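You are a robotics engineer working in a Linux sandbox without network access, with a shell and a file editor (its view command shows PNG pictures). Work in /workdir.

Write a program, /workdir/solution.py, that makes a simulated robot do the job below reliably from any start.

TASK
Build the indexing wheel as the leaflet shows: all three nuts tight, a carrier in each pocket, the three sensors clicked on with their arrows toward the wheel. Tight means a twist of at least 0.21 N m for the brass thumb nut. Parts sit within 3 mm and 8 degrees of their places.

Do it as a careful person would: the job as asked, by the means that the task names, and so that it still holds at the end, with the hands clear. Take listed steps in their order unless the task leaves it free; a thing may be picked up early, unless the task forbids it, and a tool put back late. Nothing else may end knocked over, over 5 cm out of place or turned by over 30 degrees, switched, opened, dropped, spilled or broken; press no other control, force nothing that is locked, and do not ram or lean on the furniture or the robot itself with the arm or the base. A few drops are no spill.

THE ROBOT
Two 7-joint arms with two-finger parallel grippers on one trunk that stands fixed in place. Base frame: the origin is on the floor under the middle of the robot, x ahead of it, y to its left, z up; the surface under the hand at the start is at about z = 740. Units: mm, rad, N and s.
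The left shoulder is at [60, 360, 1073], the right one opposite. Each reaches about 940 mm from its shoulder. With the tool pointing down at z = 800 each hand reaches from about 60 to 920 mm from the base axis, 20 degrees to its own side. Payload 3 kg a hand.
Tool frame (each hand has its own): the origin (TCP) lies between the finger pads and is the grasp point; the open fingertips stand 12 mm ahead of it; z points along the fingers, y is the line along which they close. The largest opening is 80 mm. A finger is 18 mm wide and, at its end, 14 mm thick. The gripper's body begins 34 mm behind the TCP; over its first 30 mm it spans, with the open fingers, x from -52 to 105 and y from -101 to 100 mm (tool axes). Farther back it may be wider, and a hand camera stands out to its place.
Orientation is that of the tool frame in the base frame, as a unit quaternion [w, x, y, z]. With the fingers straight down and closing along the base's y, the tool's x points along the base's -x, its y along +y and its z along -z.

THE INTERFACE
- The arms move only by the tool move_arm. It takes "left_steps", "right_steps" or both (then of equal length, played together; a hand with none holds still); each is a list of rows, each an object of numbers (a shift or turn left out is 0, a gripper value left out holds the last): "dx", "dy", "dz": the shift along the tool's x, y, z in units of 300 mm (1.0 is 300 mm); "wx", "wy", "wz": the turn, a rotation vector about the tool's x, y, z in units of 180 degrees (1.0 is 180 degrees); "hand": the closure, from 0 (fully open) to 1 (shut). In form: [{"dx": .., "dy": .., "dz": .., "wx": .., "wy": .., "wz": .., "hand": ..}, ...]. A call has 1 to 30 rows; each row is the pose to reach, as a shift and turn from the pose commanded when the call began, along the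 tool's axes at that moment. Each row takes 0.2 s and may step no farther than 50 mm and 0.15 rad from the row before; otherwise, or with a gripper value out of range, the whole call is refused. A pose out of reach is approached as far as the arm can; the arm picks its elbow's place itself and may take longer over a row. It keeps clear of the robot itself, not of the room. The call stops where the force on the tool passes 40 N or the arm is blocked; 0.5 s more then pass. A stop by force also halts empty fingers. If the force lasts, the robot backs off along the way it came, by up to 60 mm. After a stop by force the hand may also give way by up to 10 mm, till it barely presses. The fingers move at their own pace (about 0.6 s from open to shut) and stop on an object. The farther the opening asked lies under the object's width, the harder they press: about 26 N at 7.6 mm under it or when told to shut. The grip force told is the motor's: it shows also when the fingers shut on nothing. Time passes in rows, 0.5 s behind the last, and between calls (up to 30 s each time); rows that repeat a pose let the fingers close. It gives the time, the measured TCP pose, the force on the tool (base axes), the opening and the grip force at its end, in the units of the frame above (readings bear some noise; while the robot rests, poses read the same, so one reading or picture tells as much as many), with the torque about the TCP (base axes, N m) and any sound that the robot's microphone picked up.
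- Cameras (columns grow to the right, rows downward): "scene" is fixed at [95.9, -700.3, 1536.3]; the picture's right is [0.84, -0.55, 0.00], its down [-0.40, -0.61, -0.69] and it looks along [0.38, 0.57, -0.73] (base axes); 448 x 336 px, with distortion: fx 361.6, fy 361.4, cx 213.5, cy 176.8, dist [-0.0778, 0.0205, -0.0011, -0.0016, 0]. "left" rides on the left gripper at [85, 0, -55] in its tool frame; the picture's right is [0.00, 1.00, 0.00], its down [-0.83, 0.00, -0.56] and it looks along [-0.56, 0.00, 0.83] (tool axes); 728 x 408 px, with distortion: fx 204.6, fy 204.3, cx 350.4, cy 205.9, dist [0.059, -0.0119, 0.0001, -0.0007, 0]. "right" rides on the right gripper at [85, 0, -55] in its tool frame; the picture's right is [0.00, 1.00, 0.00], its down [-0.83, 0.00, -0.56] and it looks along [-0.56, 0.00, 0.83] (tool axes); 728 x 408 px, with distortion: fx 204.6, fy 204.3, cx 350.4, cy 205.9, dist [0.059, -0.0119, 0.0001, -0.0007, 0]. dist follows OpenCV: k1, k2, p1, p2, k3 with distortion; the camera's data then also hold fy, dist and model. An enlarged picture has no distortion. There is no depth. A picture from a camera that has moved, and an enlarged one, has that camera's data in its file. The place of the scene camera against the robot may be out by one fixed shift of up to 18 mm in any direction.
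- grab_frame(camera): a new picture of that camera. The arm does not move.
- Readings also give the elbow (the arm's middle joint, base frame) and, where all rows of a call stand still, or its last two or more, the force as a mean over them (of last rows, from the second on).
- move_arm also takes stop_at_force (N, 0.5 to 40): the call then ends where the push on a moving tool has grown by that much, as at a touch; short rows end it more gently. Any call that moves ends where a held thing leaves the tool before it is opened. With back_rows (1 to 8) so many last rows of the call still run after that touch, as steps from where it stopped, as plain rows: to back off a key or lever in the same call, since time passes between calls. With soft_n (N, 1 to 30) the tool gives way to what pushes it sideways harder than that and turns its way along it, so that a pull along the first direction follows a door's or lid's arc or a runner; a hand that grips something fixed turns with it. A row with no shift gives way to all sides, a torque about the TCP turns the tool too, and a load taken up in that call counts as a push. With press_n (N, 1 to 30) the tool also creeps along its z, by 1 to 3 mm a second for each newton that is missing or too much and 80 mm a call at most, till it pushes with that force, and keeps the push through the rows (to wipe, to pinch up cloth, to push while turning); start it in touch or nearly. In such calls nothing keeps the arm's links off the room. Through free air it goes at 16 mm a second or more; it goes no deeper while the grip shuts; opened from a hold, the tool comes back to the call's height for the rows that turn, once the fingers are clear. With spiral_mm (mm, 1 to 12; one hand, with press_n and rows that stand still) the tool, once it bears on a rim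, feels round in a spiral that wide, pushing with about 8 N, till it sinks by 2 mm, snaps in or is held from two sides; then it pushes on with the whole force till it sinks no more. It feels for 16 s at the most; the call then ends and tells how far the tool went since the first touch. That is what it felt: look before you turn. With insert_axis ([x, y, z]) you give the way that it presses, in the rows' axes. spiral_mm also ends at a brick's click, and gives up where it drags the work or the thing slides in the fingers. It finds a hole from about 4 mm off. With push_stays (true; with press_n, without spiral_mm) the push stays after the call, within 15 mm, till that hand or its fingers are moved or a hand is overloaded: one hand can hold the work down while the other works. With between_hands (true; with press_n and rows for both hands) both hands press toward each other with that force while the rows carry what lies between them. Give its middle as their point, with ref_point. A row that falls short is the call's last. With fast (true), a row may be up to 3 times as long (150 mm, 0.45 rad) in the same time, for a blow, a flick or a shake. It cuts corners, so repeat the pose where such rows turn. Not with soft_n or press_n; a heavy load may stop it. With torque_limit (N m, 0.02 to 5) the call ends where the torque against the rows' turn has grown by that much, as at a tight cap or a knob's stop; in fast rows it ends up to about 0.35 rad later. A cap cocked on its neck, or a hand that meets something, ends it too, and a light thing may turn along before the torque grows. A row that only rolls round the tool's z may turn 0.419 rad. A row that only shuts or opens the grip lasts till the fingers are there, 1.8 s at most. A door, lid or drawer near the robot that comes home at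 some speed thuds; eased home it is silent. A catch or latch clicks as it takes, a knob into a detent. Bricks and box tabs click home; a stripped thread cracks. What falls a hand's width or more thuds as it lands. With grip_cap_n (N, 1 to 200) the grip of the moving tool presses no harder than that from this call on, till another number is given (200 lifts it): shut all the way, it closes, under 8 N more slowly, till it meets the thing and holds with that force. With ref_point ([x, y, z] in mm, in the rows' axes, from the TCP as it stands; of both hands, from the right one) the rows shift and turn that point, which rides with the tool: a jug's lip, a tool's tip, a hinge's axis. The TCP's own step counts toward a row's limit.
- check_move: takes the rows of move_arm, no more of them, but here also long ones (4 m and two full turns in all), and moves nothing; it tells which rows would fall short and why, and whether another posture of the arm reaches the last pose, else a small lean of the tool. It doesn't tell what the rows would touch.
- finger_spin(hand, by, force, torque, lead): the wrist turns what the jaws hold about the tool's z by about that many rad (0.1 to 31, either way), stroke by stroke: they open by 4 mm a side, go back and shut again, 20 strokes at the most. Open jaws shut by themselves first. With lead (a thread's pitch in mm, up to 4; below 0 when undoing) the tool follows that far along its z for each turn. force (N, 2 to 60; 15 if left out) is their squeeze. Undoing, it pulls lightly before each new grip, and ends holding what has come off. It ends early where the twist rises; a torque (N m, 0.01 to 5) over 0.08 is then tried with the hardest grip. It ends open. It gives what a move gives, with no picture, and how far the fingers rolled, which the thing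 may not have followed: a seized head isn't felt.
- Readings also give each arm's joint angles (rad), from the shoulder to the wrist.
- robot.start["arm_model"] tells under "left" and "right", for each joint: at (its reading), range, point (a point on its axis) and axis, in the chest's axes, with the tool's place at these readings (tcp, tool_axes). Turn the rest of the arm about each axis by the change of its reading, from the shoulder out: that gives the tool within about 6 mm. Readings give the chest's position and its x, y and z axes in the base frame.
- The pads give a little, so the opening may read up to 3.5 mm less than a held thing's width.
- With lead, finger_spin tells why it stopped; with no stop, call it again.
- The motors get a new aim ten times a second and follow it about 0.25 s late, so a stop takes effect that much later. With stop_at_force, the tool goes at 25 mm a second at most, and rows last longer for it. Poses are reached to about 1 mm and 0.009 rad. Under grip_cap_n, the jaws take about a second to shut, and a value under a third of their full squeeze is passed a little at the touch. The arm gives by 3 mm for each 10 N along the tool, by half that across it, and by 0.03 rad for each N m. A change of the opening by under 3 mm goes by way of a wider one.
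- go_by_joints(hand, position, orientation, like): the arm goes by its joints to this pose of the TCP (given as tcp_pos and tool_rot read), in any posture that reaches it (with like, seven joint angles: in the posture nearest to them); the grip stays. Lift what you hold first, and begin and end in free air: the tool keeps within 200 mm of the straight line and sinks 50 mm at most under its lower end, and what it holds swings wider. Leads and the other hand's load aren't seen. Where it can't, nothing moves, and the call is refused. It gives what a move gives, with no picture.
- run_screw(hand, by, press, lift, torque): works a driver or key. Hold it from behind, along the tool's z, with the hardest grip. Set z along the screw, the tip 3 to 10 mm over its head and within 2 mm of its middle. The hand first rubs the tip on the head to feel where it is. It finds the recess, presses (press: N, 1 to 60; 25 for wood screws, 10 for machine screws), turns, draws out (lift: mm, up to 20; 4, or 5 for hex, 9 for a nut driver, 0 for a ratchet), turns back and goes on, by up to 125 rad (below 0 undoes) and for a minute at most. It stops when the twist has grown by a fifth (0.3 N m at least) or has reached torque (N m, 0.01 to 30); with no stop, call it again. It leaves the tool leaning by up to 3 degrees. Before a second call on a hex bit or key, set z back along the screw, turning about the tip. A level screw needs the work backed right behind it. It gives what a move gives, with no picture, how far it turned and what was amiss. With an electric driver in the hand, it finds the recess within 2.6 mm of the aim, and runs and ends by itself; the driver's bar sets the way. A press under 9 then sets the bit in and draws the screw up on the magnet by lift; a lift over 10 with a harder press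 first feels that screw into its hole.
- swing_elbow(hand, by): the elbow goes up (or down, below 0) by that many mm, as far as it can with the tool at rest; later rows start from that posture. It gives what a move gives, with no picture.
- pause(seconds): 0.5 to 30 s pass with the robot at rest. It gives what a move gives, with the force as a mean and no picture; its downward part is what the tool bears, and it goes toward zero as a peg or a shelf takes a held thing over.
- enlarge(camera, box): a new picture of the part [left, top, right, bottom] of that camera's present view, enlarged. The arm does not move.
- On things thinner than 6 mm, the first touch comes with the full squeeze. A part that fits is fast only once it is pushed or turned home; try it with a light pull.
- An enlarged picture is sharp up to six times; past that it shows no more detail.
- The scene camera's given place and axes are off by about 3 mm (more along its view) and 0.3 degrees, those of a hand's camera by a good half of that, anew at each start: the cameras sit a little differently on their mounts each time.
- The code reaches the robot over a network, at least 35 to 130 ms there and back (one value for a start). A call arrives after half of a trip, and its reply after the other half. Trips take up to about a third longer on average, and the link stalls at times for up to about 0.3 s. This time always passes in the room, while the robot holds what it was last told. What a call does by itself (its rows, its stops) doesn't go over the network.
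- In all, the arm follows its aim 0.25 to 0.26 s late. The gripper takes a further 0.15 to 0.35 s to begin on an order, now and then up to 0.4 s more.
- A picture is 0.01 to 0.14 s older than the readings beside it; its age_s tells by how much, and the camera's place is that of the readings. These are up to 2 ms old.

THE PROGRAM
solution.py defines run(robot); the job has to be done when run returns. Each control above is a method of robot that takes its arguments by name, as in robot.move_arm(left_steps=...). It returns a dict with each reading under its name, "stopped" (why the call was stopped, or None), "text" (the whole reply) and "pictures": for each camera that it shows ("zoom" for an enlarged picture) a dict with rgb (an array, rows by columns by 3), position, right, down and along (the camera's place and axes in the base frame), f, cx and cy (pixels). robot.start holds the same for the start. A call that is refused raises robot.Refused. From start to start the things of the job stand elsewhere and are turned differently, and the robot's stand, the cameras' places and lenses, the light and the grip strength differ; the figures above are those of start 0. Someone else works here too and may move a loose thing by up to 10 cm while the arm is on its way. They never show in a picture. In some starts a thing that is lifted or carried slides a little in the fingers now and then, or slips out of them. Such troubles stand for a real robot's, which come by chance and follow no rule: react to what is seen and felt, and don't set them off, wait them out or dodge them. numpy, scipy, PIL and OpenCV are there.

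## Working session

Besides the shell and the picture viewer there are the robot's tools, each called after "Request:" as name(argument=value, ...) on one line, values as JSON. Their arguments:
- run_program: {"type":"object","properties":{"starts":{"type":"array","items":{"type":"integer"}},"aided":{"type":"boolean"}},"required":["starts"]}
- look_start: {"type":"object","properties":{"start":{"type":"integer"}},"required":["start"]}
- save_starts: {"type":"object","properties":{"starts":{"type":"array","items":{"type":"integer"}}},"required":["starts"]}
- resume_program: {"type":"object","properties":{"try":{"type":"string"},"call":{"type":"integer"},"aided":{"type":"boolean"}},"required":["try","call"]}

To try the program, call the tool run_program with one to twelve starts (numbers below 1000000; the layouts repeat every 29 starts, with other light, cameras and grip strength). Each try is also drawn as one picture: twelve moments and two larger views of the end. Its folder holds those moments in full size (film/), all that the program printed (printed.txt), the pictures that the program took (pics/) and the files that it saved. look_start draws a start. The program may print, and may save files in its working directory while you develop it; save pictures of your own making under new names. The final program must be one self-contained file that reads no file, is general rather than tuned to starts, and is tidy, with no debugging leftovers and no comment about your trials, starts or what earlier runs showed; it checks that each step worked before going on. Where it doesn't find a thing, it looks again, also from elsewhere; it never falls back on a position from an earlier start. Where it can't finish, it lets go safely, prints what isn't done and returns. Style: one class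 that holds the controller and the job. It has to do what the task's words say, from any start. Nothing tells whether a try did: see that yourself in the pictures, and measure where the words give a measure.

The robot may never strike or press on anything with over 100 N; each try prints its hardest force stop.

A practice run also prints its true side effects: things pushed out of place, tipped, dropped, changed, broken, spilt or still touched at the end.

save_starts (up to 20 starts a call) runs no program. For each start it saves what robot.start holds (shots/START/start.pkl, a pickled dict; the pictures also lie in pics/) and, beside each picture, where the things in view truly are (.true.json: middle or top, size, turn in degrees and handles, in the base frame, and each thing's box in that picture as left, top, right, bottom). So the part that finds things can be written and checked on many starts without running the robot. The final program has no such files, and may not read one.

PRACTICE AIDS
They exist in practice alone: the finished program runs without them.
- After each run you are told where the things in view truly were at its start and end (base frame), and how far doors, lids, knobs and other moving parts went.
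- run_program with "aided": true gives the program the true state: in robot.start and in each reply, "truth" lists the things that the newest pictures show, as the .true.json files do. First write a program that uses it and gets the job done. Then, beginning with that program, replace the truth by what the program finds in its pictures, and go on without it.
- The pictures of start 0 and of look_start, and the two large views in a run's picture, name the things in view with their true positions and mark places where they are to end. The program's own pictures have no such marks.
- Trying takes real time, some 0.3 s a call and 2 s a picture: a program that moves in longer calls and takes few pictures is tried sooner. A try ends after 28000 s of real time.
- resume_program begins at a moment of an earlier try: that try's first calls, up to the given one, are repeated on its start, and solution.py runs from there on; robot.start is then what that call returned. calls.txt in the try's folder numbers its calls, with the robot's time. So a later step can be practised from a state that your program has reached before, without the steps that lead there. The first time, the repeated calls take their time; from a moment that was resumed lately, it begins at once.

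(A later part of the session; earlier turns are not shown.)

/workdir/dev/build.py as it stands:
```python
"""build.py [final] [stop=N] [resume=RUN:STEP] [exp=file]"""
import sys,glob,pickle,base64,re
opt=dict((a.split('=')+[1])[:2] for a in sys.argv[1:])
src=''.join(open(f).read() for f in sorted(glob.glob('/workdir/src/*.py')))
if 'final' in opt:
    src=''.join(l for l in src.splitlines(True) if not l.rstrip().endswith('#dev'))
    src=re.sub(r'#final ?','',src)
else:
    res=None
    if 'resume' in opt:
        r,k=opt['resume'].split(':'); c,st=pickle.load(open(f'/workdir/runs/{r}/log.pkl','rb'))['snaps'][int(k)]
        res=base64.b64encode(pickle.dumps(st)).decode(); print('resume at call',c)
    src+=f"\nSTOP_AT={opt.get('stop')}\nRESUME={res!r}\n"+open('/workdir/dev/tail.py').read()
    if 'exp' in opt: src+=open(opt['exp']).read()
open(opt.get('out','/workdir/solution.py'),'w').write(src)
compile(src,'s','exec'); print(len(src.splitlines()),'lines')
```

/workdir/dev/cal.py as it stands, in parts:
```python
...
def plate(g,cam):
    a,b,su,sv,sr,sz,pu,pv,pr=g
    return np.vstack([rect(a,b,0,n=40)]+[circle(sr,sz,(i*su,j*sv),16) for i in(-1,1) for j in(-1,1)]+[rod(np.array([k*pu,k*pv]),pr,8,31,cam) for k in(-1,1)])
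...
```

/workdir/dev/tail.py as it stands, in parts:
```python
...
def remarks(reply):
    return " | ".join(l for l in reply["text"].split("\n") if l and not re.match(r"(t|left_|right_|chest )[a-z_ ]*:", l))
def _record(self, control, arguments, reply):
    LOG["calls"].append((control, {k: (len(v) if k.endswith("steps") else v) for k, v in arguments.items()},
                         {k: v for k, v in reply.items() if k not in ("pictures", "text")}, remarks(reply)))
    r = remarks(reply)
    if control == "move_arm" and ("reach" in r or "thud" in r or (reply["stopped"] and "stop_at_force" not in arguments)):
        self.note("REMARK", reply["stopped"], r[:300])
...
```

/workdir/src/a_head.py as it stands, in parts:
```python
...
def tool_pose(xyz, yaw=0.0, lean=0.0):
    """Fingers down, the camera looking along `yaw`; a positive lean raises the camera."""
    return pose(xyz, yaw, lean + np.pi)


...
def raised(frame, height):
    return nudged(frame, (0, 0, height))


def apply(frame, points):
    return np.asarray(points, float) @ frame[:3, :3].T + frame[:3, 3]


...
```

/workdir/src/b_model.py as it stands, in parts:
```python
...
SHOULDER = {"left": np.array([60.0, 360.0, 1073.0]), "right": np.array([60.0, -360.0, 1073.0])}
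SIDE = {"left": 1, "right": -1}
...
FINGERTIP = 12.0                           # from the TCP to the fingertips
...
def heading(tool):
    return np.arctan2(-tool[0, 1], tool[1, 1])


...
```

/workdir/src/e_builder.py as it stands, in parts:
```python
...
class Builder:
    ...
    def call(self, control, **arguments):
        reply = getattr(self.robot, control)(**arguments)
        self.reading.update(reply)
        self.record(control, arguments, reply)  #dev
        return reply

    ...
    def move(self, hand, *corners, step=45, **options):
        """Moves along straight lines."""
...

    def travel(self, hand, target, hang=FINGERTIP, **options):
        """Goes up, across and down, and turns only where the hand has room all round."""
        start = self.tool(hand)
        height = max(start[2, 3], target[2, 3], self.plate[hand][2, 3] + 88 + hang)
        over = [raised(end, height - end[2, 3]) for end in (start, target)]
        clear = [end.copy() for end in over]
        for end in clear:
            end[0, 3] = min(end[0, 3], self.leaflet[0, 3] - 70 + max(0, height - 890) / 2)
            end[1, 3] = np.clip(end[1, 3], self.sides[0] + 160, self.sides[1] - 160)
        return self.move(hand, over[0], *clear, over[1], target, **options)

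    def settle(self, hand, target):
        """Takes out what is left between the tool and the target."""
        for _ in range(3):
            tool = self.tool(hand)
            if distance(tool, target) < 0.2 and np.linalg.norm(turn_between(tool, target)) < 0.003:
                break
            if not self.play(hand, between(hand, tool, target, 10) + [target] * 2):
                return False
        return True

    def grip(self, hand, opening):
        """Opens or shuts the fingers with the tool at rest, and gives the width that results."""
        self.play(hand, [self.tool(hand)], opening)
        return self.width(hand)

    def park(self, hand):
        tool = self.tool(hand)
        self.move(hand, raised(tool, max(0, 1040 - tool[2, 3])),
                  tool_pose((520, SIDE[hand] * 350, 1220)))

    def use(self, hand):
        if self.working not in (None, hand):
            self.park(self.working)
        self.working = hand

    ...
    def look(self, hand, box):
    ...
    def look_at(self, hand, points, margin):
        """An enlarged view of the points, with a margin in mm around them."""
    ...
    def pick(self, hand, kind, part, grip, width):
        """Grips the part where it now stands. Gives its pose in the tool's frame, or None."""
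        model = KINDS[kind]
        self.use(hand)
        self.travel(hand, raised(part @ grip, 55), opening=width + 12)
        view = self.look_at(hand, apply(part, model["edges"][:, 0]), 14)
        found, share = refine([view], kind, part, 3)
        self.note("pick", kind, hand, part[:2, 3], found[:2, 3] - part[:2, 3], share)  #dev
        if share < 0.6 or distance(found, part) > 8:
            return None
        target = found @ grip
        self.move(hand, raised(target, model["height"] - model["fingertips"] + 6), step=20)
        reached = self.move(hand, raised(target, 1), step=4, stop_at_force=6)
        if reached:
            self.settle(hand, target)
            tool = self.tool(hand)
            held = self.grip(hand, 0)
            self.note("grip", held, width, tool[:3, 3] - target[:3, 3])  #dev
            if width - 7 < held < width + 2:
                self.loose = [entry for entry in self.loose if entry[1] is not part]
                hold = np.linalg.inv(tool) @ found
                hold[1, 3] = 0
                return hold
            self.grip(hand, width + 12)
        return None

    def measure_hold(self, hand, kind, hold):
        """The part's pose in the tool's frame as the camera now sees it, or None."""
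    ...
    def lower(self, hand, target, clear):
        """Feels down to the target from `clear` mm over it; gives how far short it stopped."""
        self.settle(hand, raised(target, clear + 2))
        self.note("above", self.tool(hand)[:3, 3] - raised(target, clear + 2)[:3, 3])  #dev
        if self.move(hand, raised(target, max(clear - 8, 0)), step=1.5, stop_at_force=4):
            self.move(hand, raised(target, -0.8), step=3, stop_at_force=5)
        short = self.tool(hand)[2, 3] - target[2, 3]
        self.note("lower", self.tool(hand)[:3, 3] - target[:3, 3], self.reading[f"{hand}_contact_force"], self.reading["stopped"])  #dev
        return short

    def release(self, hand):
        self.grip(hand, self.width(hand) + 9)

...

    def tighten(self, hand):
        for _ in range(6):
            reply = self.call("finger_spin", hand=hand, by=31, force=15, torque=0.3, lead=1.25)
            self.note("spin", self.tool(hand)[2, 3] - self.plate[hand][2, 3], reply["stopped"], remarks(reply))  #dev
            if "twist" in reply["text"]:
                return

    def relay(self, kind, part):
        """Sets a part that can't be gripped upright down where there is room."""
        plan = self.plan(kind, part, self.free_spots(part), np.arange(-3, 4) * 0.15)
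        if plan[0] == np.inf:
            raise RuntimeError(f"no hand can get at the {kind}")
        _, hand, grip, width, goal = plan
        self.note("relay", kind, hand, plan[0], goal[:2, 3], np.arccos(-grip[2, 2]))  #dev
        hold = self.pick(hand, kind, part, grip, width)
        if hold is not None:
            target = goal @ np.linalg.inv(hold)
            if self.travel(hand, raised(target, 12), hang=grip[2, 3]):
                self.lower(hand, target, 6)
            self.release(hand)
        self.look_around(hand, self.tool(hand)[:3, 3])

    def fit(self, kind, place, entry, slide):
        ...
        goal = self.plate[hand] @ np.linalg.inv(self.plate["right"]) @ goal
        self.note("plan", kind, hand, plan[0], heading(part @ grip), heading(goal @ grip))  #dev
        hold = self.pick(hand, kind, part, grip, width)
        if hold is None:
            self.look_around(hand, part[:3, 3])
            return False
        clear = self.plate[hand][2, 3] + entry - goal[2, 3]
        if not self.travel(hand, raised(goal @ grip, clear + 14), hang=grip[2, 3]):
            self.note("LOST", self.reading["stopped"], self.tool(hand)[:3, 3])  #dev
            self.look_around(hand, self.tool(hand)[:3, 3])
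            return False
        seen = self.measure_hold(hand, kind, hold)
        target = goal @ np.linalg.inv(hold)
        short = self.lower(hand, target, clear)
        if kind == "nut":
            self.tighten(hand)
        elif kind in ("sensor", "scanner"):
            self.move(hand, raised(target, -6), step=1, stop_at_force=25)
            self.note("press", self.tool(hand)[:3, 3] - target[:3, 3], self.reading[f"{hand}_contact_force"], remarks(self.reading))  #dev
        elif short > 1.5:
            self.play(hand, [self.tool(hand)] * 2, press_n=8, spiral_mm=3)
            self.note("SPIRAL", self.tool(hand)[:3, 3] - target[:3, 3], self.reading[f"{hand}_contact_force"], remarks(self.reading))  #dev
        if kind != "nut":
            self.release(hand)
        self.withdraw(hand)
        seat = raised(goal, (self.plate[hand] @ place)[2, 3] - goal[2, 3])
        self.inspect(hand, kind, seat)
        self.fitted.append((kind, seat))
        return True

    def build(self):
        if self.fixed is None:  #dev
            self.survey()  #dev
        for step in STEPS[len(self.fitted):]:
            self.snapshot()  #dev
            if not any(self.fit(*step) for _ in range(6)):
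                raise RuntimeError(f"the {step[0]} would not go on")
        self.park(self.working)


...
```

```bash
cd /workdir; python3 - <<'E'
s=open('src/e_builder.py').read()
def cut(s,a,b,new):
    i=s.index(a); j=s.index(b,i); return s[:i]+new+s[j:]
s=cut(s,"    def travel(","    def grip(",'''    def travel(self, hand, target, hang=FINGERTIP, **options):
        """Goes up, across and down, and turns only where the hand has room all round."""
        height = self.plate[hand][2, 3] + 88 + hang
        over = [raised(end, max(0, height - end[2, 3])) for end in (self.tool(hand), target)]
        clear = [end.copy() for end in over]
        for end in clear:
            end[0, 3] = min(end[0, 3], self.leaflet[0, 3] - 70 + (end[2, 3] - 890) / 2)
            end[1, 3] = np.clip(end[1, 3], self.sides[0] + 160, self.sides[1] - 160)
        return self.move(hand, over[0], *clear, over[1], target, **options)

    def go_by_joints(self, hand, target, like):
        x, y, z, w = Rotation.from_matrix(target[:3, :3]).as_quat().tolist()
        self.call("go_by_joints", hand=hand, position=target[:3, 3].tolist(),
                  orientation=[w, x, y, z], like=[float(angle) for angle in like])

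    def tuck_elbow(self, hand):
        """Keeps the elbow from standing out to the side, where there may be a wall."""
        if SIDE[hand] * (self.reading[f"{hand}_elbow"][1] - SHOULDER[hand][1]) > 25:
            joints = np.add(self.reading[f"{hand}_joint angles"], (0.4, 0, -0.4, 0, 0, 0, 0))
            self.go_by_joints(hand, self.tool(hand), joints)
            self.note("tuck", self.reading[f"{hand}_elbow"], self.reading[f"{hand}_joint angles"], joints)  #dev

''')
s=cut(s,"    def park(","    def use(",'''    def park(self, hand):
        tool = self.tool(hand)
        self.move(hand, raised(tool, max(0, 1060 - tool[2, 3])))
        self.go_by_joints(hand, tool_pose((620, SIDE[hand] * 350, 1220)), (0, 0, 0, 1.7, 0, 1.45, 0))

''')
s=s.replace('''        view = self.look_at(hand, apply(part, model["edges"][:, 0]), 14)
''','''        self.tuck_elbow(hand)
        view = self.look_at(hand, apply(part, model["edges"][:, 0]), 14)
''')
s=s.replace('''        reached = self.move(hand, raised(target, 1), step=4, stop_at_force=6)
        if reached:
            self.settle(hand, target)
''','''        if self.move(hand, target, step=4, stop_at_force=6):
''')
s=s.replace('''        self.settle(hand, raised(target, clear + 2))
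''','''        self.move(hand, raised(target, clear + 2), step=4, stop_at_force=4)
''').replace("step=1.5, stop_at_force=4)","step=1.5, stop_at_force=6)").replace("step=3, stop_at_force=5)","step=3.5, stop_at_force=7)")
s=s.replace('''        target = goal @ np.linalg.inv(hold)
        short = self.lower(hand, target, clear)
''','''        if seen is None:
            self.note("UNSEEN")  #dev
            self.look(hand, (150, 150, 570, 386))  #dev
        else:
            hold = seen
        target = goal @ np.linalg.inv(hold)
        if kind == "nut":
            target = tool_pose(target[:3, 3], heading(target))
        short = self.lower(hand, target, clear)
''')
s=cut(s,"    def tighten(","    def relay(",'''    def tighten(self, hand, target):
        height = self.tool(hand)[2, 3] - target[2, 3]
        for _ in range(9):
            reply = self.call("finger_spin", hand=hand, by=31, force=15, torque=0.3, lead=1.25)
            self.note("spin", height, self.tool(hand)[:3, 3] - target[:3, 3], reply["stopped"], remarks(reply), [k for k in reply if not k.startswith(("left", "right"))])  #dev
            if reply["stopped"]:
                return
            height = max(0, height - reply["fingers rolled"] * 1.25 / (2 * np.pi))
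            self.move(hand, tool_pose(raised(target, height)[:3, 3], heading(self.tool(hand))), step=2, stop_at_force=5)

''')
s=s.replace("self.tighten(hand)\n","self.tighten(hand, target)\n")
s=s.replace('reply["fingers rolled"]','float(re.search(r"rolled: ([-\\d.]+)", reply["text"])[1])')
s=s.replace('''        if kind != "nut":
            self.release(hand)
''','''        if kind in ("sensor", "scanner"):  #dev
            self.move(hand, raised(self.tool(hand), 6), step=1, stop_at_force=3)  #dev
            self.note("pull", self.tool(hand)[:3, 3] - target[:3, 3], self.reading[f"{hand}_contact_force"], remarks(self.reading))  #dev
            self.move(hand, raised(target, -6), step=1, stop_at_force=25)  #dev
            self.note("press", self.tool(hand)[:3, 3] - target[:3, 3], self.reading[f"{hand}_contact_force"], remarks(self.reading))  #dev
        if kind != "nut":
            self.measure_hold(hand, kind, hold)
            self.release(hand)
''')
s=s.replace('''            self.note("LOST", self.reading["stopped"], self.tool(hand)[:3, 3])  #dev
''','''            self.note("LOST", self.reading["stopped"], self.tool(hand)[:3, 3])  #dev
            self.look(hand, (0, 0, 728, 408))  #dev
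''')
s=s.replace("for _ in range(6)):\n                raise","for _ in range(4)):\n                raise")
open('src/e_builder.py','w').write(s)
s=open('dev/tail.py').read()
s=s.replace('r"(t|left_|right_|chest )[a-z_ ]*:", l)','r"(t:|left_|right_|chest |stopped:|(left|right) joints allow)", l)').replace('and "stop_at_force" not in arguments','and "stop_at_force" not in arguments and "press_n" not in arguments').replace('"thud" in r','"thud" in r or "leant" in r')
open('dev/tail.py','w').write(s)
E
python3 dev/build.py
```

```text
1006 lines
```

Request:
run_program(starts=[0,1,2,3,4,5,7,10,12,20,21,26])

```text
start 0: the program ran to its end; ended at 1245 s after 510 calls; force stops 0; side effects: none; picture: runs/012_start0/film.png
truly, at the start (base frame, mm): white spacer middle [320.0, 278.0, 748.0], turned 74.0 degrees; white spacer middle [399.0, 444.0, 748.0], turned 84.0 degrees; white spacer middle [341.0, -154.0, 748.0], turned 139.0 degrees; white spacer middle [279.0, 319.0, 748.0], turned 119.0 degrees; curved guide rail middle [430.0, -167.0, 745.0], turned 139.0 degrees; curved guide rail middle [420.0, 260.0, 745.0], turned -176.0 degrees; green thrust ring middle [291.0, -59.0, 745.0], turned 26.0 degrees; purple star wheel middle [521.0, 226.0, 748.0], turned 175.0 degrees; purple star wheel middle [526.0, 417.0, 748.0], turned 37.0 degrees; steel clamp collar middle [398.0, 365.0, 744.0], turned -117.0 degrees; white test carrier middle [457.0, -285.0, 763.0], turned 7.0 degrees; white test carrier middle [340.0, -414.0, 763.0], turned -157.0 degrees; white test carrier middle [664.0, -369.0, 763.0], turned -152.0 degrees; white test carrier middle [510.0, -437.0, 763.0], turned -42.0 degrees; brass thumb nut middle [303.0,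 -224.0, 748.0], turned -178.0 degrees; brass thumb nut middle [318.0, 209.0, 748.0], turned -79.0 degrees
truly, at the end (base frame, mm): white spacer middle [496.0, -47.0, 794.0], turned 44.0 degrees; white spacer middle [495.0, 86.0, 794.0], turned 24.0 degrees; curved guide rail middle [450.0, -54.0, 807.0], turned -90.0 degrees; curved guide rail middle [449.0, 93.0, 807.0], turned 90.0 degrees; purple star wheel middle [449.0, 20.0, 821.0], turned -180.0 degrees; purple star wheel middle [449.0, 20.0, 804.0], turned 0.0 degrees; steel clamp collar middle [450.0, 20.0, 833.0], turned -157.0 degrees; white test carrier middle [498.0, 20.0, 809.0], turned 7.0 degrees; white test carrier middle [400.0, 19.0, 809.0], turned -76.0 degrees; white test carrier middle [450.0, -28.0, 809.0], turned -92.0 degrees; white test carrier middle [449.0, 70.0, 809.0], turned 21.0 degrees; brass thumb nut middle [403.0, 86.0, 820.0], turned -169.0 degrees; brass thumb nut middle [496.0, -46.0, 820.0], turned -140.0 degrees; brass thumb nut middle [449.0, 20.0, 845.0], turned -5.0 degrees; orange photo eye middle [355.0, 50.0, 802.0], turned -90.0 degrees; orange photo eye middle [355.0, -10.0, 802.0], turned -91.0 degrees
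fitted 20 sim 1245 real 2091 ['#14REMARK', '#14LOST', '#14SPIRAL', '#16SPIRAL', '#19REMARK']

start 1: the program ran to its end; ended at 1213 s after 476 calls; force stops 0; side effects: none; picture: runs/012_start1/film.png
truly, at the start (base frame, mm): white spacer middle [384.0, -255.0, 748.0], turned -2.0 degrees; white spacer middle [294.0, 43.0, 748.0], turned -69.0 degrees; white spacer middle [284.0, -323.0, 748.0], turned 62.0 degrees; white spacer middle [450.0, 159.0, 748.0], turned -112.0 degrees; curved guide rail middle [426.0, -159.0, 745.0], turned 130.0 degrees; curved guide rail middle [360.0, 206.0, 745.0], turned -96.0 degrees; green thrust ring middle [275.0, 347.0, 745.0], turned 69.0 degrees; purple star wheel middle [560.0, 246.0, 748.0], turned 127.0 degrees; purple star wheel middle [624.0, 418.0, 748.0], turned -164.0 degrees; steel clamp collar middle [292.0, 110.0, 744.0], turned -56.0 degrees; white test carrier middle [313.0, -150.0, 763.0], turned -179.0 degrees; white test carrier middle [367.0, -372.0, 763.0], turned 164.0 degrees; white test carrier middle [495.0, -377.0, 763.0], turned 102.0 degrees; white test carrier middle [631.0, -250.0, 763.0], turned -94.0 degrees; brass thumb nut middle [366.0, -309.0, 748.0], turned 116.0 degrees; brass thumb nut middle [344.0, 320.0, 748.0], turned 90.0 degrees
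truly, at the end (base frame, mm): white spacer middle [496.0, -47.0, 794.0], turned -143.0 degrees; white spacer middle [497.0, 85.0, 794.0], turned -22.0 degrees; curved guide rail middle [450.0, -54.0, 807.0], turned -90.0 degrees; curved guide rail middle [450.0, 93.0, 807.0], turned 90.0 degrees; purple star wheel middle [450.0, 20.0, 804.0], turned 89.0 degrees; purple star wheel middle [450.0, 20.0, 821.0], turned 179.0 degrees; steel clamp collar middle [450.0, 20.0, 833.0], turned -100.0 degrees; white test carrier middle [450.0, 68.0, 809.0], turned -148.0 degrees; white test carrier middle [499.0, 20.0, 809.0], turned -121.0 degrees; white test carrier middle [450.0, -29.0, 809.0], turned 149.0 degrees; white test carrier middle [402.0, 20.0, 809.0], turned -34.0 degrees; brass thumb nut middle [496.0, -47.0, 820.0], turned 132.0 degrees; brass thumb nut middle [449.0, 20.0, 845.0], turned -177.0 degrees; brass thumb nut middle [403.0, 86.0, 820.0], turned 44.0 degrees; orange photo eye middle [356.0, 50.0, 802.0], turned -91.0 degrees; orange photo eye middle [355.0, -10.0, 802.0], turned -91.0 degrees
fitted 20 sim 1213 real 2025 ['#1SPIRAL', '#15SPIRAL']

start 2: the program ran to its end; ended at 736 s after 352 calls; force stops 0; side effects: none; picture: runs/012_start2/film.png
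truly, at the start (base frame, mm): white spacer middle [359.0, -118.0, 748.0], turned -105.0 degrees; white spacer middle [483.0, 375.0, 748.0], turned -63.0 degrees; white spacer middle [551.0, -207.0, 748.0], turned -142.0 degrees; white spacer middle [271.0, 132.0, 748.0], turned -145.0 degrees; curved guide rail middle [406.0, -380.0, 745.0], turned 77.0 degrees; curved guide rail middle [411.0, 225.0, 745.0], turned 86.0 degrees; green thrust ring middle [334.0, 398.0, 745.0], turned 83.0 degrees; purple star wheel middle [574.0, 227.0, 748.0], turned -78.0 degrees; purple star wheel middle [609.0, 383.0, 748.0], turned -131.0 degrees; steel clamp collar middle [463.0, 471.0, 744.0], turned -42.0 degrees; white test carrier middle [276.0, -195.0, 763.0], turned -135.0 degrees; white test carrier middle [270.0, -10.0, 763.0], turned 54.0 degrees; white test carrier middle [421.0, -158.0, 763.0], turned 31.0 degrees; white test carrier middle [557.0, -143.0, 763.0], turned -17.0 degrees; brass thumb nut middle [489.0, -181.0, 748.0], turned -26.0 degrees; brass thumb nut middle [295.0, 265.0, 748.0], turned -17.0 degrees
truly, at the end (base frame, mm): white spacer middle [404.0, -46.0, 794.0], turned -135.0 degrees; white spacer middle [496.0, -47.0, 794.0], turned -143.0 degrees; white spacer middle [496.0, 86.0, 794.0], turned -85.0 degrees; curved guide rail middle [450.0, 94.0, 807.0], turned 89.0 degrees; curved guide rail middle [450.0, -54.0, 807.0], turned -90.0 degrees; purple star wheel middle [450.0, 20.0, 826.0], turned -90.0 degrees; purple star wheel middle [450.0, 20.0, 809.0], turned 180.0 degrees; steel clamp collar middle [421.0, 340.0, 744.0], turned -150.0 degrees; white test carrier middle [276.0, -195.0, 763.0], turned -135.0 degrees; white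 test carrier middle [270.0, -10.0, 763.0], turned 54.0 degrees; white test carrier middle [421.0, -158.0, 763.0], turned 31.0 degrees; white test carrier middle [557.0, -143.0, 763.0], turned -17.0 degrees; brass thumb nut middle [489.0, -181.0, 748.0], turned -26.0 degrees; brass thumb nut middle [496.0, -46.0, 820.0], turned 139.0 degrees; orange photo eye middle [605.0, -407.0, 756.0], turned -75.0 degrees; orange photo eye middle [409.0, -230.0, 756.0], turned -96.0 degrees
File "solution.py", line 998, in run
    EXPERIMENT(b) if "EXPERIMENT" in globals() else b.build()
                                                    ~~~~~~~^^
  File "solution.py", line 957, in build
    raise RuntimeError(f"the {step[0]} would not go on")
RuntimeError: the collar would not go on

fitted 11 sim 735 real 1241 ['#2SPIRAL', '#3SPIRAL', '#9SPIRAL', '#10SPIRAL', '#11CRASH']

start 3: the program ran to its end; ended at 1214 s after 470 calls; force stops 0; side effects: none; picture: runs/012_start3/film.png
truly, at the start (base frame, mm): white spacer middle [421.0, -364.0, 748.0], turned 116.0 degrees; white spacer middle [305.0, 175.0, 748.0], turned -16.0 degrees; white spacer middle [441.0, -236.0, 748.0], turned 141.0 degrees; white spacer middle [300.0, 112.0, 748.0], turned 164.0 degrees; curved guide rail middle [429.0, -166.0, 745.0], turned 67.0 degrees; curved guide rail middle [403.0, 228.0, 745.0], turned 120.0 degrees; green thrust ring middle [334.0, 13.0, 745.0], turned 117.0 degrees; purple star wheel middle [593.0, 223.0, 748.0], turned -75.0 degrees; purple star wheel middle [376.0, 384.0, 748.0], turned 61.0 degrees; steel clamp collar middle [563.0, 388.0, 744.0], turned 110.0 degrees; white test carrier middle [301.0, -260.0, 763.0], turned -159.0 degrees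; white test carrier middle [698.0, -289.0, 763.0], turned -139.0 degrees; white test carrier middle [376.0, -270.0, 763.0], turned 12.0 degrees; white test carrier middle [552.0, -239.0, 763.0], turned -19.0 degrees; brass thumb nut middle [299.0, -185.0, 748.0], turned 37.0 degrees; brass thumb nut middle [511.0, 377.0, 748.0], turned -170.0 degrees
truly, at the end (base frame, mm): white spacer middle [541.0, -50.0, 794.0], turned 129.0 degrees; white spacer middle [547.0, 82.0, 794.0], turned 42.0 degrees; white spacer middle [454.0, 85.0, 794.0], turned 170.0 degrees; white spacer middle [449.0, -47.0, 794.0], turned 162.0 degrees; curved guide rail middle [495.0, -56.0, 807.0], turned -92.0 degrees; curved guide rail middle [500.0, 90.0, 807.0], turned 88.0 degrees; purple star wheel middle [498.0, 17.0, 821.0], turned -92.0 degrees; purple star wheel middle [498.0, 17.0, 804.0], turned -2.0 degrees; steel clamp collar middle [494.0, 64.0, 799.0], turned 47.0 degrees; white test carrier middle [448.0, 20.0, 809.0], turned -114.0 degrees; white test carrier middle [498.0, -36.0, 815.0], turned -95.0 degrees; white test carrier middle [552.0, 15.0, 809.0], turned 20.0 degrees; white test carrier middle [501.0, 80.0, 833.0], turned 0.0 degrees; brass thumb nut middle [542.0, -51.0, 820.0], turned 8.0 degrees; brass thumb nut middle [453.0, 85.0, 820.0], turned 135.0 degrees; brass thumb nut middle [507.0, 58.0, 800.0], turned -125.0 degrees
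fitted 20 sim 1214 real 2107 ['#8SPIRAL', '#9SPIRAL', '#10SPIRAL', '#11SPIRAL', '#13SPIRAL', '#14SPIRAL', '#15SPIRAL', '#16SPIRAL', '#19REMARK']

start 4: the program ran to its end; ended at 971 s after 544 calls; force stops 0; side effects: none; picture: runs/012_start4/film.png
truly, at the start (base frame, mm): white spacer middle [497.0, -143.0, 748.0], turned -54.0 degrees; white spacer middle [321.0, 68.0, 748.0], turned 113.0 degrees; white spacer middle [521.0, -268.0, 748.0], turned 106.0 degrees; white spacer middle [604.0, 208.0, 748.0], turned 29.0 degrees; curved guide rail middle [491.0, -404.0, 745.0], turned 110.0 degrees; curved guide rail middle [496.0, 216.0, 745.0], turned 84.0 degrees; green thrust ring middle [367.0, 319.0, 745.0], turned -38.0 degrees; purple star wheel middle [475.0, 453.0, 748.0], turned -29.0 degrees; purple star wheel middle [697.0, 363.0, 748.0], turned -25.0 degrees; steel clamp collar middle [372.0, 256.0, 744.0], turned -147.0 degrees; white test carrier middle [343.0, -247.0, 763.0], turned -67.0 degrees; white test carrier middle [635.0, -331.0, 763.0], turned -145.0 degrees; white test carrier middle [281.0, -125.0, 763.0], turned 127.0 degrees; white test carrier middle [486.0, -215.0, 763.0], turned -136.0 degrees; brass thumb nut middle [423.0, -170.0, 748.0], turned 137.0 degrees; brass thumb nut middle [325.0, -7.0, 748.0], turned -5.0 degrees
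truly, at the end (base frame, mm): white spacer middle [546.0, -47.0, 794.0], turned -41.0 degrees; white spacer middle [546.0, 86.0, 794.0], turned 129.0 degrees; white spacer middle [453.0, -47.0, 794.0], turned 90.0 degrees; white spacer middle [453.0, 86.0, 794.0], turned 63.0 degrees; curved guide rail middle [499.0, 94.0, 807.0], turned 90.0 degrees; curved guide rail middle [500.0, -54.0, 807.0], turned -90.0 degrees; purple star wheel middle [499.0, 20.0, 825.0], turned -180.0 degrees; purple star wheel middle [499.0, 20.0, 808.0], turned -90.0 degrees; steel clamp collar middle [499.0, 21.0, 837.0], turned -155.0 degrees; white test carrier middle [500.0, -28.0, 809.0], turned -22.0 degrees; white test carrier middle [703.0, -353.0, 758.0], turned -108.0 degrees; white test carrier middle [549.0, 20.0, 809.0], turned 160.0 degrees; white test carrier middle [498.0, 70.0, 825.0], turned -93.0 degrees; brass thumb nut middle [543.0, -12.0, 794.0], turned 79.0 degrees; brass thumb nut middle [453.0, 86.0, 820.0], turned 36.0 degrees; orange photo eye middle [327.0, -70.0, 756.0], turned 93.0 degrees
ile "solution.py", line 998, in run
    EXPERIMENT(b) if "EXPERIMENT" in globals() else b.build()
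                                                    ~~~~~~~^^
  File "solution.py", line 957, in build
    raise RuntimeError(f"the {step[0]} would not go on")
RuntimeError: the carrier would not go on

fitted 16 sim 971 real 1587 ['#10SPIRAL', '#11SPIRAL', '#13SPIRAL', '#14SPIRAL', '#15REMARK', '#15LOST', '#16CRASH']

start 5: the program ran to its end; ended at 931 s after 499 calls; force stops 0; side effects: none; picture: runs/012_start5/film.png
truly, at the start (base frame, mm): white spacer middle [454.0, -311.0, 748.0], turned -122.0 degrees; white spacer middle [304.0, -15.0, 748.0], turned 79.0 degrees; white spacer middle [574.0, -262.0, 748.0], turned 163.0 degrees; white spacer middle [338.0, 77.0, 748.0], turned -69.0 degrees; curved guide rail middle [442.0, -133.0, 745.0], turned -80.0 degrees; curved guide rail middle [358.0, 203.0, 745.0], turned -136.0 degrees; green thrust ring middle [468.0, 271.0, 745.0], turned -78.0 degrees; purple star wheel middle [579.0, 234.0, 748.0], turned -65.0 degrees; purple star wheel middle [565.0, 412.0, 748.0], turned 136.0 degrees; steel clamp collar middle [347.0, 416.0, 744.0], turned -95.0 degrees; white test carrier middle [534.0, -317.0, 763.0], turned -85.0 degrees; white test carrier middle [618.0, -180.0, 763.0], turned 161.0 degrees; white test carrier middle [637.0, -278.0, 763.0], turned -57.0 degrees; white test carrier middle [557.0, -121.0, 763.0], turned 1.0 degrees; brass thumb nut middle [327.0, -263.0, 748.0], turned 159.0 degrees; brass thumb nut middle [338.0, 296.0, 748.0], turned 84.0 degrees
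truly, at the end (base frame, mm): white spacer middle [453.0, -47.0, 794.0], turned -104.0 degrees; white spacer middle [546.0, -47.0, 794.0], turned 36.0 degrees; white spacer middle [453.0, 86.0, 794.0], turned -136.0 degrees; white spacer middle [546.0, 85.0, 794.0], turned -54.0 degrees; curved guide rail middle [500.0, -55.0, 807.0], turned -90.0 degrees; curved guide rail middle [500.0, 94.0, 807.0], turned 90.0 degrees; green thrust ring middle [500.0, 19.0, 791.0], turned -113.0 degrees; purple star wheel middle [500.0, 20.0, 821.0], turned -89.0 degrees; purple star wheel middle [500.0, 19.0, 804.0], turned 91.0 degrees; steel clamp collar middle [500.0, 20.0, 834.0], turned -141.0 degrees; white test carrier middle [547.0, 20.0, 809.0], turned -70.0 degrees; white test carrier middle [500.0, -28.0, 809.0], turned -168.0 degrees; white test carrier middle [500.0, 68.0, 809.0], turned -12.0 degrees; white test carrier middle [442.0, 23.0, 829.0], turned -69.0 degrees; brass thumb nut middle [459.0, 15.0, 800.0], turned -118.0 degrees; brass thumb nut middle [546.0, -47.0, 820.0], turned 38.0 degrees
fitted 20 sim 931 real 1587 ['#16SPIRAL']

start 7: the program ran to its end; ended at 1199 s after 460 calls; force stops 0; side effects: none; picture: runs/012_start7/film.png
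truly, at the start (base frame, mm): white spacer middle [602.0, -300.0, 748.0], turned 21.0 degrees; white spacer middle [485.0, 244.0, 748.0], turned 141.0 degrees; white spacer middle [353.0, -184.0, 748.0], turned -2.0 degrees; white spacer middle [348.0, -116.0, 748.0], turned 41.0 degrees; curved guide rail middle [456.0, -174.0, 745.0], turned -75.0 degrees; curved guide rail middle [398.0, 302.0, 745.0], turned -173.0 degrees; green thrust ring middle [369.0, 166.0, 745.0], turned 152.0 degrees; purple star wheel middle [595.0, 210.0, 748.0], turned -70.0 degrees; purple star wheel middle [566.0, 424.0, 748.0], turned 148.0 degrees; steel clamp collar middle [379.0, 441.0, 744.0], turned -65.0 degrees; white test carrier middle [297.0, -137.0, 763.0], turned 165.0 degrees; white test carrier middle [410.0, -454.0, 763.0], turned 120.0 degrees; white test carrier middle [601.0, -200.0, 763.0], turned -15.0 degrees; white test carrier middle [479.0, -249.0, 763.0], turned -89.0 degrees; brass thumb nut middle [300.0, -363.0, 748.0], turned -172.0 degrees; brass thumb nut middle [292.0, 359.0, 748.0], turned -91.0 degrees
truly, at the end (base frame, mm): white spacer middle [453.0, 86.0, 794.0], turned 52.0 degrees; white spacer middle [545.0, 86.0, 794.0], turned 170.0 degrees; white spacer middle [453.0, -46.0, 794.0], turned -66.0 degrees; white spacer middle [546.0, -45.0, 794.0], turned 71.0 degrees; curved guide rail middle [500.0, -53.0, 807.0], turned -90.0 degrees; curved guide rail middle [499.0, 94.0, 807.0], turned 90.0 degrees; purple star wheel middle [499.0, 20.0, 821.0], turned -91.0 degrees; purple star wheel middle [499.0, 20.0, 804.0], turned 89.0 degrees; steel clamp collar middle [500.0, 20.0, 833.0], turned -115.0 degrees; white test carrier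 middle [548.0, 20.0, 809.0], turned 134.0 degrees; white test carrier middle [500.0, 68.0, 809.0], turned 180.0 degrees; white test carrier middle [453.0, 20.0, 809.0], turned 46.0 degrees; white test carrier middle [495.0, -29.0, 816.0], turned -46.0 degrees; brass thumb nut middle [453.0, 86.0, 820.0], turned -139.0 degrees; brass thumb nut middle [546.0, -46.0, 820.0], turned -142.0 degrees; brass thumb nut middle [499.0, 20.0, 845.0], turned -164.0 degrees
fitted 20 sim 1199 real 2058 ['#9REMARK', '#15SPIRAL']

start 10: the program ran to its end; ended at 247 s after 167 calls; force stops 0; side effects: none; picture: runs/012_start10/film.png
truly, at the start (base frame, mm): white spacer middle [433.0, -246.0, 748.0], turned 113.0 degrees; white spacer middle [343.0, 87.0, 748.0], turned -110.0 degrees; white spacer middle [373.0, -284.0, 748.0], turned 12.0 degrees; white spacer middle [287.0, 55.0, 748.0], turned -59.0 degrees; curved guide rail middle [662.0, -103.0, 745.0], turned -172.0 degrees; curved guide rail middle [449.0, 256.0, 745.0], turned 2.0 degrees; green thrust ring middle [364.0, 290.0, 745.0], turned 3.0 degrees; purple star wheel middle [582.0, 242.0, 748.0], turned 22.0 degrees; purple star wheel middle [511.0, 402.0, 748.0], turned 86.0 degrees; steel clamp collar middle [700.0, 310.0, 744.0], turned -63.0 degrees; white test carrier middle [302.0, -144.0, 763.0], turned -71.0 degrees; white test carrier middle [611.0, -291.0, 763.0], turned -34.0 degrees; white test carrier middle [415.0, -165.0, 763.0], turned -161.0 degrees; white test carrier middle [579.0, -197.0, 763.0], turned 66.0 degrees; brass thumb nut middle [378.0, -360.0, 748.0], turned -97.0 degrees; brass thumb nut middle [355.0, 174.0, 748.0], turned 81.0 degrees
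truly, at the end (base frame, mm): white spacer middle [547.0, -46.0, 794.0], turned 129.0 degrees; white spacer middle [453.0, 86.0, 794.0], turned -155.0 degrees; white spacer middle [453.0, -46.0, 794.0], turned 51.0 degrees; white spacer middle [547.0, 86.0, 794.0], turned -16.0 degrees; curved guide rail middle [662.0, -103.0, 745.0], turned -172.0 degrees; curved guide rail middle [501.0, 93.0, 807.0], turned 90.0 degrees; green thrust ring middle [364.0, 290.0, 745.0], turned 3.0 degrees; purple star wheel middle [582.0, 242.0, 748.0], turned 22.0 degrees; purple star wheel middle [511.0, 402.0, 748.0], turned 86.0 degrees; steel clamp collar middle [700.0, 310.0, 744.0], turned -63.0 degrees; white test carrier middle [302.0, -144.0, 763.0], turned -71.0 degrees; white test carrier middle [611.0, -291.0, 763.0], turned -34.0 degrees; white test carrier middle [415.0, -165.0, 763.0], turned -161.0 degrees; white test carrier middle [579.0, -197.0, 763.0], turned 66.0 degrees; brass thumb nut middle [378.0, -360.0, 748.0], turned -97.0 degrees; brass thumb nut middle [355.0, 174.0, 748.0], turned 81.0 degrees
self.fit(*step) for _ in range(4)):
               ~~~~~~~~^^^^^^^
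  File "solution.py", line 904, in fit
    self.relay(kind, part)
    ~~~~~~~~~~^^^^^^^^^^^^
  File "solution.py", line 883, in relay
    raise RuntimeError(f"no hand can get at the {kind}")
RuntimeError: no hand can get at the rail

fitted 5 sim 247 real 519 ['#1SPIRAL', '#3SPIRAL', '#5CRASH']

start 12: the program ran to its end; ended at 800 s after 335 calls; force stops 0; side effects: none; picture: runs/012_start12/film.png
truly, at the start (base frame, mm): white spacer middle [438.0, 123.0, 748.0], turned 9.0 degrees; white spacer middle [599.0, 352.0, 748.0], turned 26.0 degrees; white spacer middle [639.0, -150.0, 748.0], turned 71.0 degrees; white spacer middle [515.0, 269.0, 748.0], turned -57.0 degrees; curved guide rail middle [397.0, 15.0, 745.0], turned -112.0 degrees; curved guide rail middle [476.0, 176.0, 745.0], turned 95.0 degrees; green thrust ring middle [492.0, 475.0, 745.0], turned -58.0 degrees; purple star wheel middle [691.0, 264.0, 748.0], turned -97.0 degrees; purple star wheel middle [771.0, 406.0, 748.0], turned 11.0 degrees; steel clamp collar middle [404.0, 315.0, 744.0], turned -128.0 degrees; white test carrier middle [411.0, -127.0, 763.0], turned 109.0 degrees; white test carrier middle [532.0, -342.0, 763.0], turned -178.0 degrees; white test carrier middle [736.0, -160.0, 763.0], turned -40.0 degrees; white test carrier middle [466.0, -413.0, 763.0], turned 32.0 degrees; brass thumb nut middle [478.0, -236.0, 748.0], turned -32.0 degrees; brass thumb nut middle [406.0, 252.0, 748.0], turned -145.0 degrees
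truly, at the end (base frame, mm): white spacer middle [553.0, -47.0, 794.0], turned -96.0 degrees; white spacer middle [646.0, -46.0, 794.0], turned -19.0 degrees; white spacer middle [553.0, 85.0, 794.0], turned 71.0 degrees; white spacer middle [646.0, 85.0, 794.0], turned -24.0 degrees; curved guide rail middle [600.0, 93.0, 807.0], turned 90.0 degrees; curved guide rail middle [599.0, -53.0, 807.0], turned -90.0 degrees; green thrust ring middle [600.0, 20.0, 791.0], turned 122.0 degrees; purple star wheel middle [599.0, 20.0, 804.0], turned -90.0 degrees; purple star wheel middle [600.0, 20.0, 821.0], turned 0.0 degrees; steel clamp collar middle [420.0, 324.0, 744.0], turned -125.0 degrees; white test carrier middle [411.0, -127.0, 763.0], turned 109.0 degrees; white test carrier middle [532.0, -342.0, 763.0], turned -178.0 degrees; white test carrier middle [736.0, -160.0, 763.0], turned -40.0 degrees; white test carrier middle [466.0, -413.0, 763.0], turned 32.0 degrees; brass thumb nut middle [478.0, -236.0, 748.0], turned -32.0 degrees; brass thumb nut middle [646.0, -47.0, 820.0], turned 155.0 degrees
File "solution.py", line 998, in run
    EXPERIMENT(b) if "EXPERIMENT" in globals() else b.build()
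                                                    ~~~~~~~^^
  File "solution.py", line 957, in build
    raise RuntimeError(f"the {step[0]} would not go on")
RuntimeError: the collar would not go on

fitted 11 sim 800 real 1383 ['#5SPIRAL', '#11CRASH']

start 20: the program ran to its end; ended at 238 s after 168 calls; force stops 0; side effects: none; picture: runs/012_start20/film.png
truly, at the start (base frame, mm): white spacer middle [395.0, 51.0, 748.0], turned -31.0 degrees; white spacer middle [356.0, 299.0, 748.0], turned -26.0 degrees; white spacer middle [480.0, -197.0, 748.0], turned 42.0 degrees; white spacer middle [377.0, -79.0, 748.0], turned 41.0 degrees; curved guide rail middle [488.0, -134.0, 745.0], turned 94.0 degrees; curved guide rail middle [394.0, 141.0, 745.0], turned -177.0 degrees; green thrust ring middle [449.0, 283.0, 745.0], turned 100.0 degrees; purple star wheel middle [635.0, 238.0, 748.0], turned -57.0 degrees; purple star wheel middle [703.0, 420.0, 748.0], turned 16.0 degrees; steel clamp collar middle [491.0, 376.0, 744.0], turned -135.0 degrees; white test carrier middle [844.0, -321.0, 763.0], turned -152.0 degrees; white test carrier middle [541.0, -318.0, 763.0], turned 162.0 degrees; white test carrier middle [690.0, -153.0, 763.0], turned -9.0 degrees; white test carrier middle [598.0, -173.0, 763.0], turned -120.0 degrees; brass thumb nut middle [362.0, -173.0, 748.0], turned -49.0 degrees; brass thumb nut middle [461.0, 171.0, 748.0], turned -177.0 degrees
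truly, at the end (base frame, mm): white spacer middle [504.0, 87.0, 794.0], turned 45.0 degrees; white spacer middle [597.0, 86.0, 794.0], turned 5.0 degrees; white spacer middle [597.0, -47.0, 794.0], turned 55.0 degrees; white spacer middle [504.0, -47.0, 794.0], turned 55.0 degrees; curved guide rail middle [488.0, -134.0, 745.0], turned 94.0 degrees; curved guide rail middle [550.0, 94.0, 807.0], turned 90.0 degrees; green thrust ring middle [449.0, 283.0, 745.0], turned 100.0 degrees; purple star wheel middle [635.0, 238.0, 748.0], turned -57.0 degrees; purple star wheel middle [703.0, 420.0, 748.0], turned 16.0 degrees; steel clamp collar middle [491.0, 376.0, 744.0], turned -135.0 degrees; white test carrier middle [844.0, -321.0, 763.0], turned -152.0 degrees; white test carrier middle [541.0, -318.0, 763.0], turned 162.0 degrees; white test carrier middle [690.0, -153.0, 763.0], turned -9.0 degrees; white test carrier middle [598.0, -173.0, 763.0], turned -120.0 degrees; brass thumb nut middle [362.0, -173.0, 748.0], turned -49.0 degrees; brass thumb nut middle [461.0, 171.0, 748.0], turned -177.0 degrees
self.fit(*step) for _ in range(4)):
               ~~~~~~~~^^^^^^^
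  File "solution.py", line 904, in fit
    self.relay(kind, part)
    ~~~~~~~~~~^^^^^^^^^^^^
  File "solution.py", line 883, in relay
    raise RuntimeError(f"no hand can get at the {kind}")
RuntimeError: no hand can get at the rail

fitted 5 sim 238 real 468 ['#5CRASH']

start 21: the program ran to its end; ended at 250 s after 167 calls; force stops 0; side effects: none; picture: runs/012_start21/film.png
truly, at the start (base frame, mm): white spacer middle [379.0, -207.0, 748.0], turned 75.0 degrees; white spacer middle [358.0, 100.0, 748.0], turned -63.0 degrees; white spacer middle [465.0, -239.0, 748.0], turned -100.0 degrees; white spacer middle [436.0, 438.0, 748.0], turned 2.0 degrees; curved guide rail middle [323.0, -50.0, 745.0], turned 27.0 degrees; curved guide rail middle [499.0, 222.0, 745.0], turned -6.0 degrees; green thrust ring middle [360.0, 302.0, 745.0], turned -155.0 degrees; purple star wheel middle [616.0, 229.0, 748.0], turned -76.0 degrees; purple star wheel middle [542.0, 365.0, 748.0], turned -179.0 degrees; steel clamp collar middle [336.0, 471.0, 744.0], turned 10.0 degrees; white test carrier middle [684.0, -311.0, 763.0], turned -101.0 degrees; white test carrier middle [450.0, -342.0, 763.0], turned 34.0 degrees; white test carrier middle [547.0, -401.0, 763.0], turned -25.0 degrees; white test carrier middle [359.0, -289.0, 763.0], turned -131.0 degrees; brass thumb nut middle [604.0, -136.0, 748.0], turned 27.0 degrees; brass thumb nut middle [368.0, 394.0, 748.0], turned 31.0 degrees
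truly, at the end (base frame, mm): white spacer middle [453.0, -46.0, 794.0], turned 89.0 degrees; white spacer middle [454.0, 86.0, 794.0], turned -138.0 degrees; white spacer middle [547.0, -46.0, 794.0], turned -85.0 degrees; white spacer middle [546.0, 86.0, 794.0], turned 48.0 degrees; curved guide rail middle [323.0, -50.0, 745.0], turned 27.0 degrees; curved guide rail middle [500.0, 94.0, 807.0], turned 90.0 degrees; purple star wheel middle [616.0, 229.0, 748.0], turned -76.0 degrees; purple star wheel middle [542.0, 365.0, 748.0], turned -179.0 degrees; white test carrier middle [684.0, -311.0, 763.0], turned -101.0 degrees; white test carrier middle [450.0, -342.0, 763.0], turned 34.0 degrees; white test carrier middle [547.0, -401.0, 763.0], turned -25.0 degrees; white test carrier middle [359.0, -289.0, 763.0], turned -131.0 degrees; brass thumb nut middle [604.0, -136.0, 748.0], turned 27.0 degrees; orange photo eye middle [523.0, -174.0, 756.0], turned -162.0 degrees; orange photo eye middle [556.0, -330.0, 756.0], turned -136.0 degrees; barcode reader head middle [475.0, -122.0, 756.0], turned 20.0 degrees
self.fit(*step) for _ in range(4)):
               ~~~~~~~~^^^^^^^
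  File "solution.py", line 904, in fit
    self.relay(kind, part)
    ~~~~~~~~~~^^^^^^^^^^^^
  File "solution.py", line 883, in relay
    raise RuntimeError(f"no hand can get at the {kind}")
RuntimeError: no hand can get at the rail

fitted 5 sim 250 real 484 ['#5CRASH']

start 26: the program ran to its end; ended at 589 s after 253 calls; force stops 0; side effects: none; picture: runs/012_start26/film.png
truly, at the start (base frame, mm): white spacer middle [330.0, -233.0, 748.0], turned 98.0 degrees; white spacer middle [287.0, 111.0, 748.0], turned 32.0 degrees; white spacer middle [443.0, -241.0, 748.0], turned 41.0 degrees; white spacer middle [352.0, -9.0, 748.0], turned 116.0 degrees; curved guide rail middle [526.0, -183.0, 745.0], turned -142.0 degrees; curved guide rail middle [373.0, 162.0, 745.0], turned 88.0 degrees; green thrust ring middle [358.0, 354.0, 745.0], turned 26.0 degrees; purple star wheel middle [601.0, 213.0, 748.0], turned -87.0 degrees; purple star wheel middle [565.0, 428.0, 748.0], turned 29.0 degrees; steel clamp collar middle [687.0, 343.0, 744.0], turned -111.0 degrees; white test carrier middle [484.0, -412.0, 763.0], turned 120.0 degrees; white test carrier middle [395.0, -179.0, 763.0], turned -79.0 degrees; white test carrier middle [324.0, -114.0, 763.0], turned -122.0 degrees; white test carrier middle [371.0, -335.0, 763.0], turned 126.0 degrees; brass thumb nut middle [688.0, -216.0, 748.0], turned -138.0 degrees; brass thumb nut middle [409.0, 482.0, 748.0], turned 147.0 degrees
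truly, at the end (base frame, mm): white spacer middle [454.0, -47.0, 794.0], turned 128.0 degrees; white spacer middle [546.0, 85.0, 794.0], turned 92.0 degrees; white spacer middle [545.0, -48.0, 794.0], turned 56.0 degrees; white spacer middle [454.0, 86.0, 794.0], turned 171.0 degrees; curved guide rail middle [501.0, 93.0, 807.0], turned 90.0 degrees; curved guide rail middle [500.0, -55.0, 807.0], turned -90.0 degrees; green thrust ring middle [358.0, 354.0, 745.0], turned 26.0 degrees; purple star wheel middle [601.0, 213.0, 748.0], turned -87.0 degrees; purple star wheel middle [565.0, 428.0, 748.0], turned 29.0 degrees; steel clamp collar middle [687.0, 343.0, 744.0], turned -111.0 degrees; white test carrier middle [484.0, -412.0, 763.0], turned 120.0 degrees; white test carrier middle [395.0, -179.0, 763.0], turned -79.0 degrees; white test carrier middle [324.0, -114.0, 763.0], turned -122.0 degrees; white test carrier middle [371.0, -335.0, 763.0], turned 126.0 degrees; brass thumb nut middle [546.0, -47.0, 820.0], turned -144.0 degrees; brass thumb nut middle [409.0, 482.0, 748.0], turned 147.0 degrees

  File "solution.py", line 998, in run
    EXPERIMENT(b) if "EXPERIMENT" in globals() else b.build()
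                                                    ~~~~~~~^^
  File "solution.py", line 957, in build
    raise RuntimeError(f"the {step[0]} would not go on")
RuntimeError: the nut would not go on

fitted 7 sim 589 real 958 ['#7REMARK', '#7REMARK', '#7REMARK', '#7REMARK', '#7REMARK', '#7CRASH']
```

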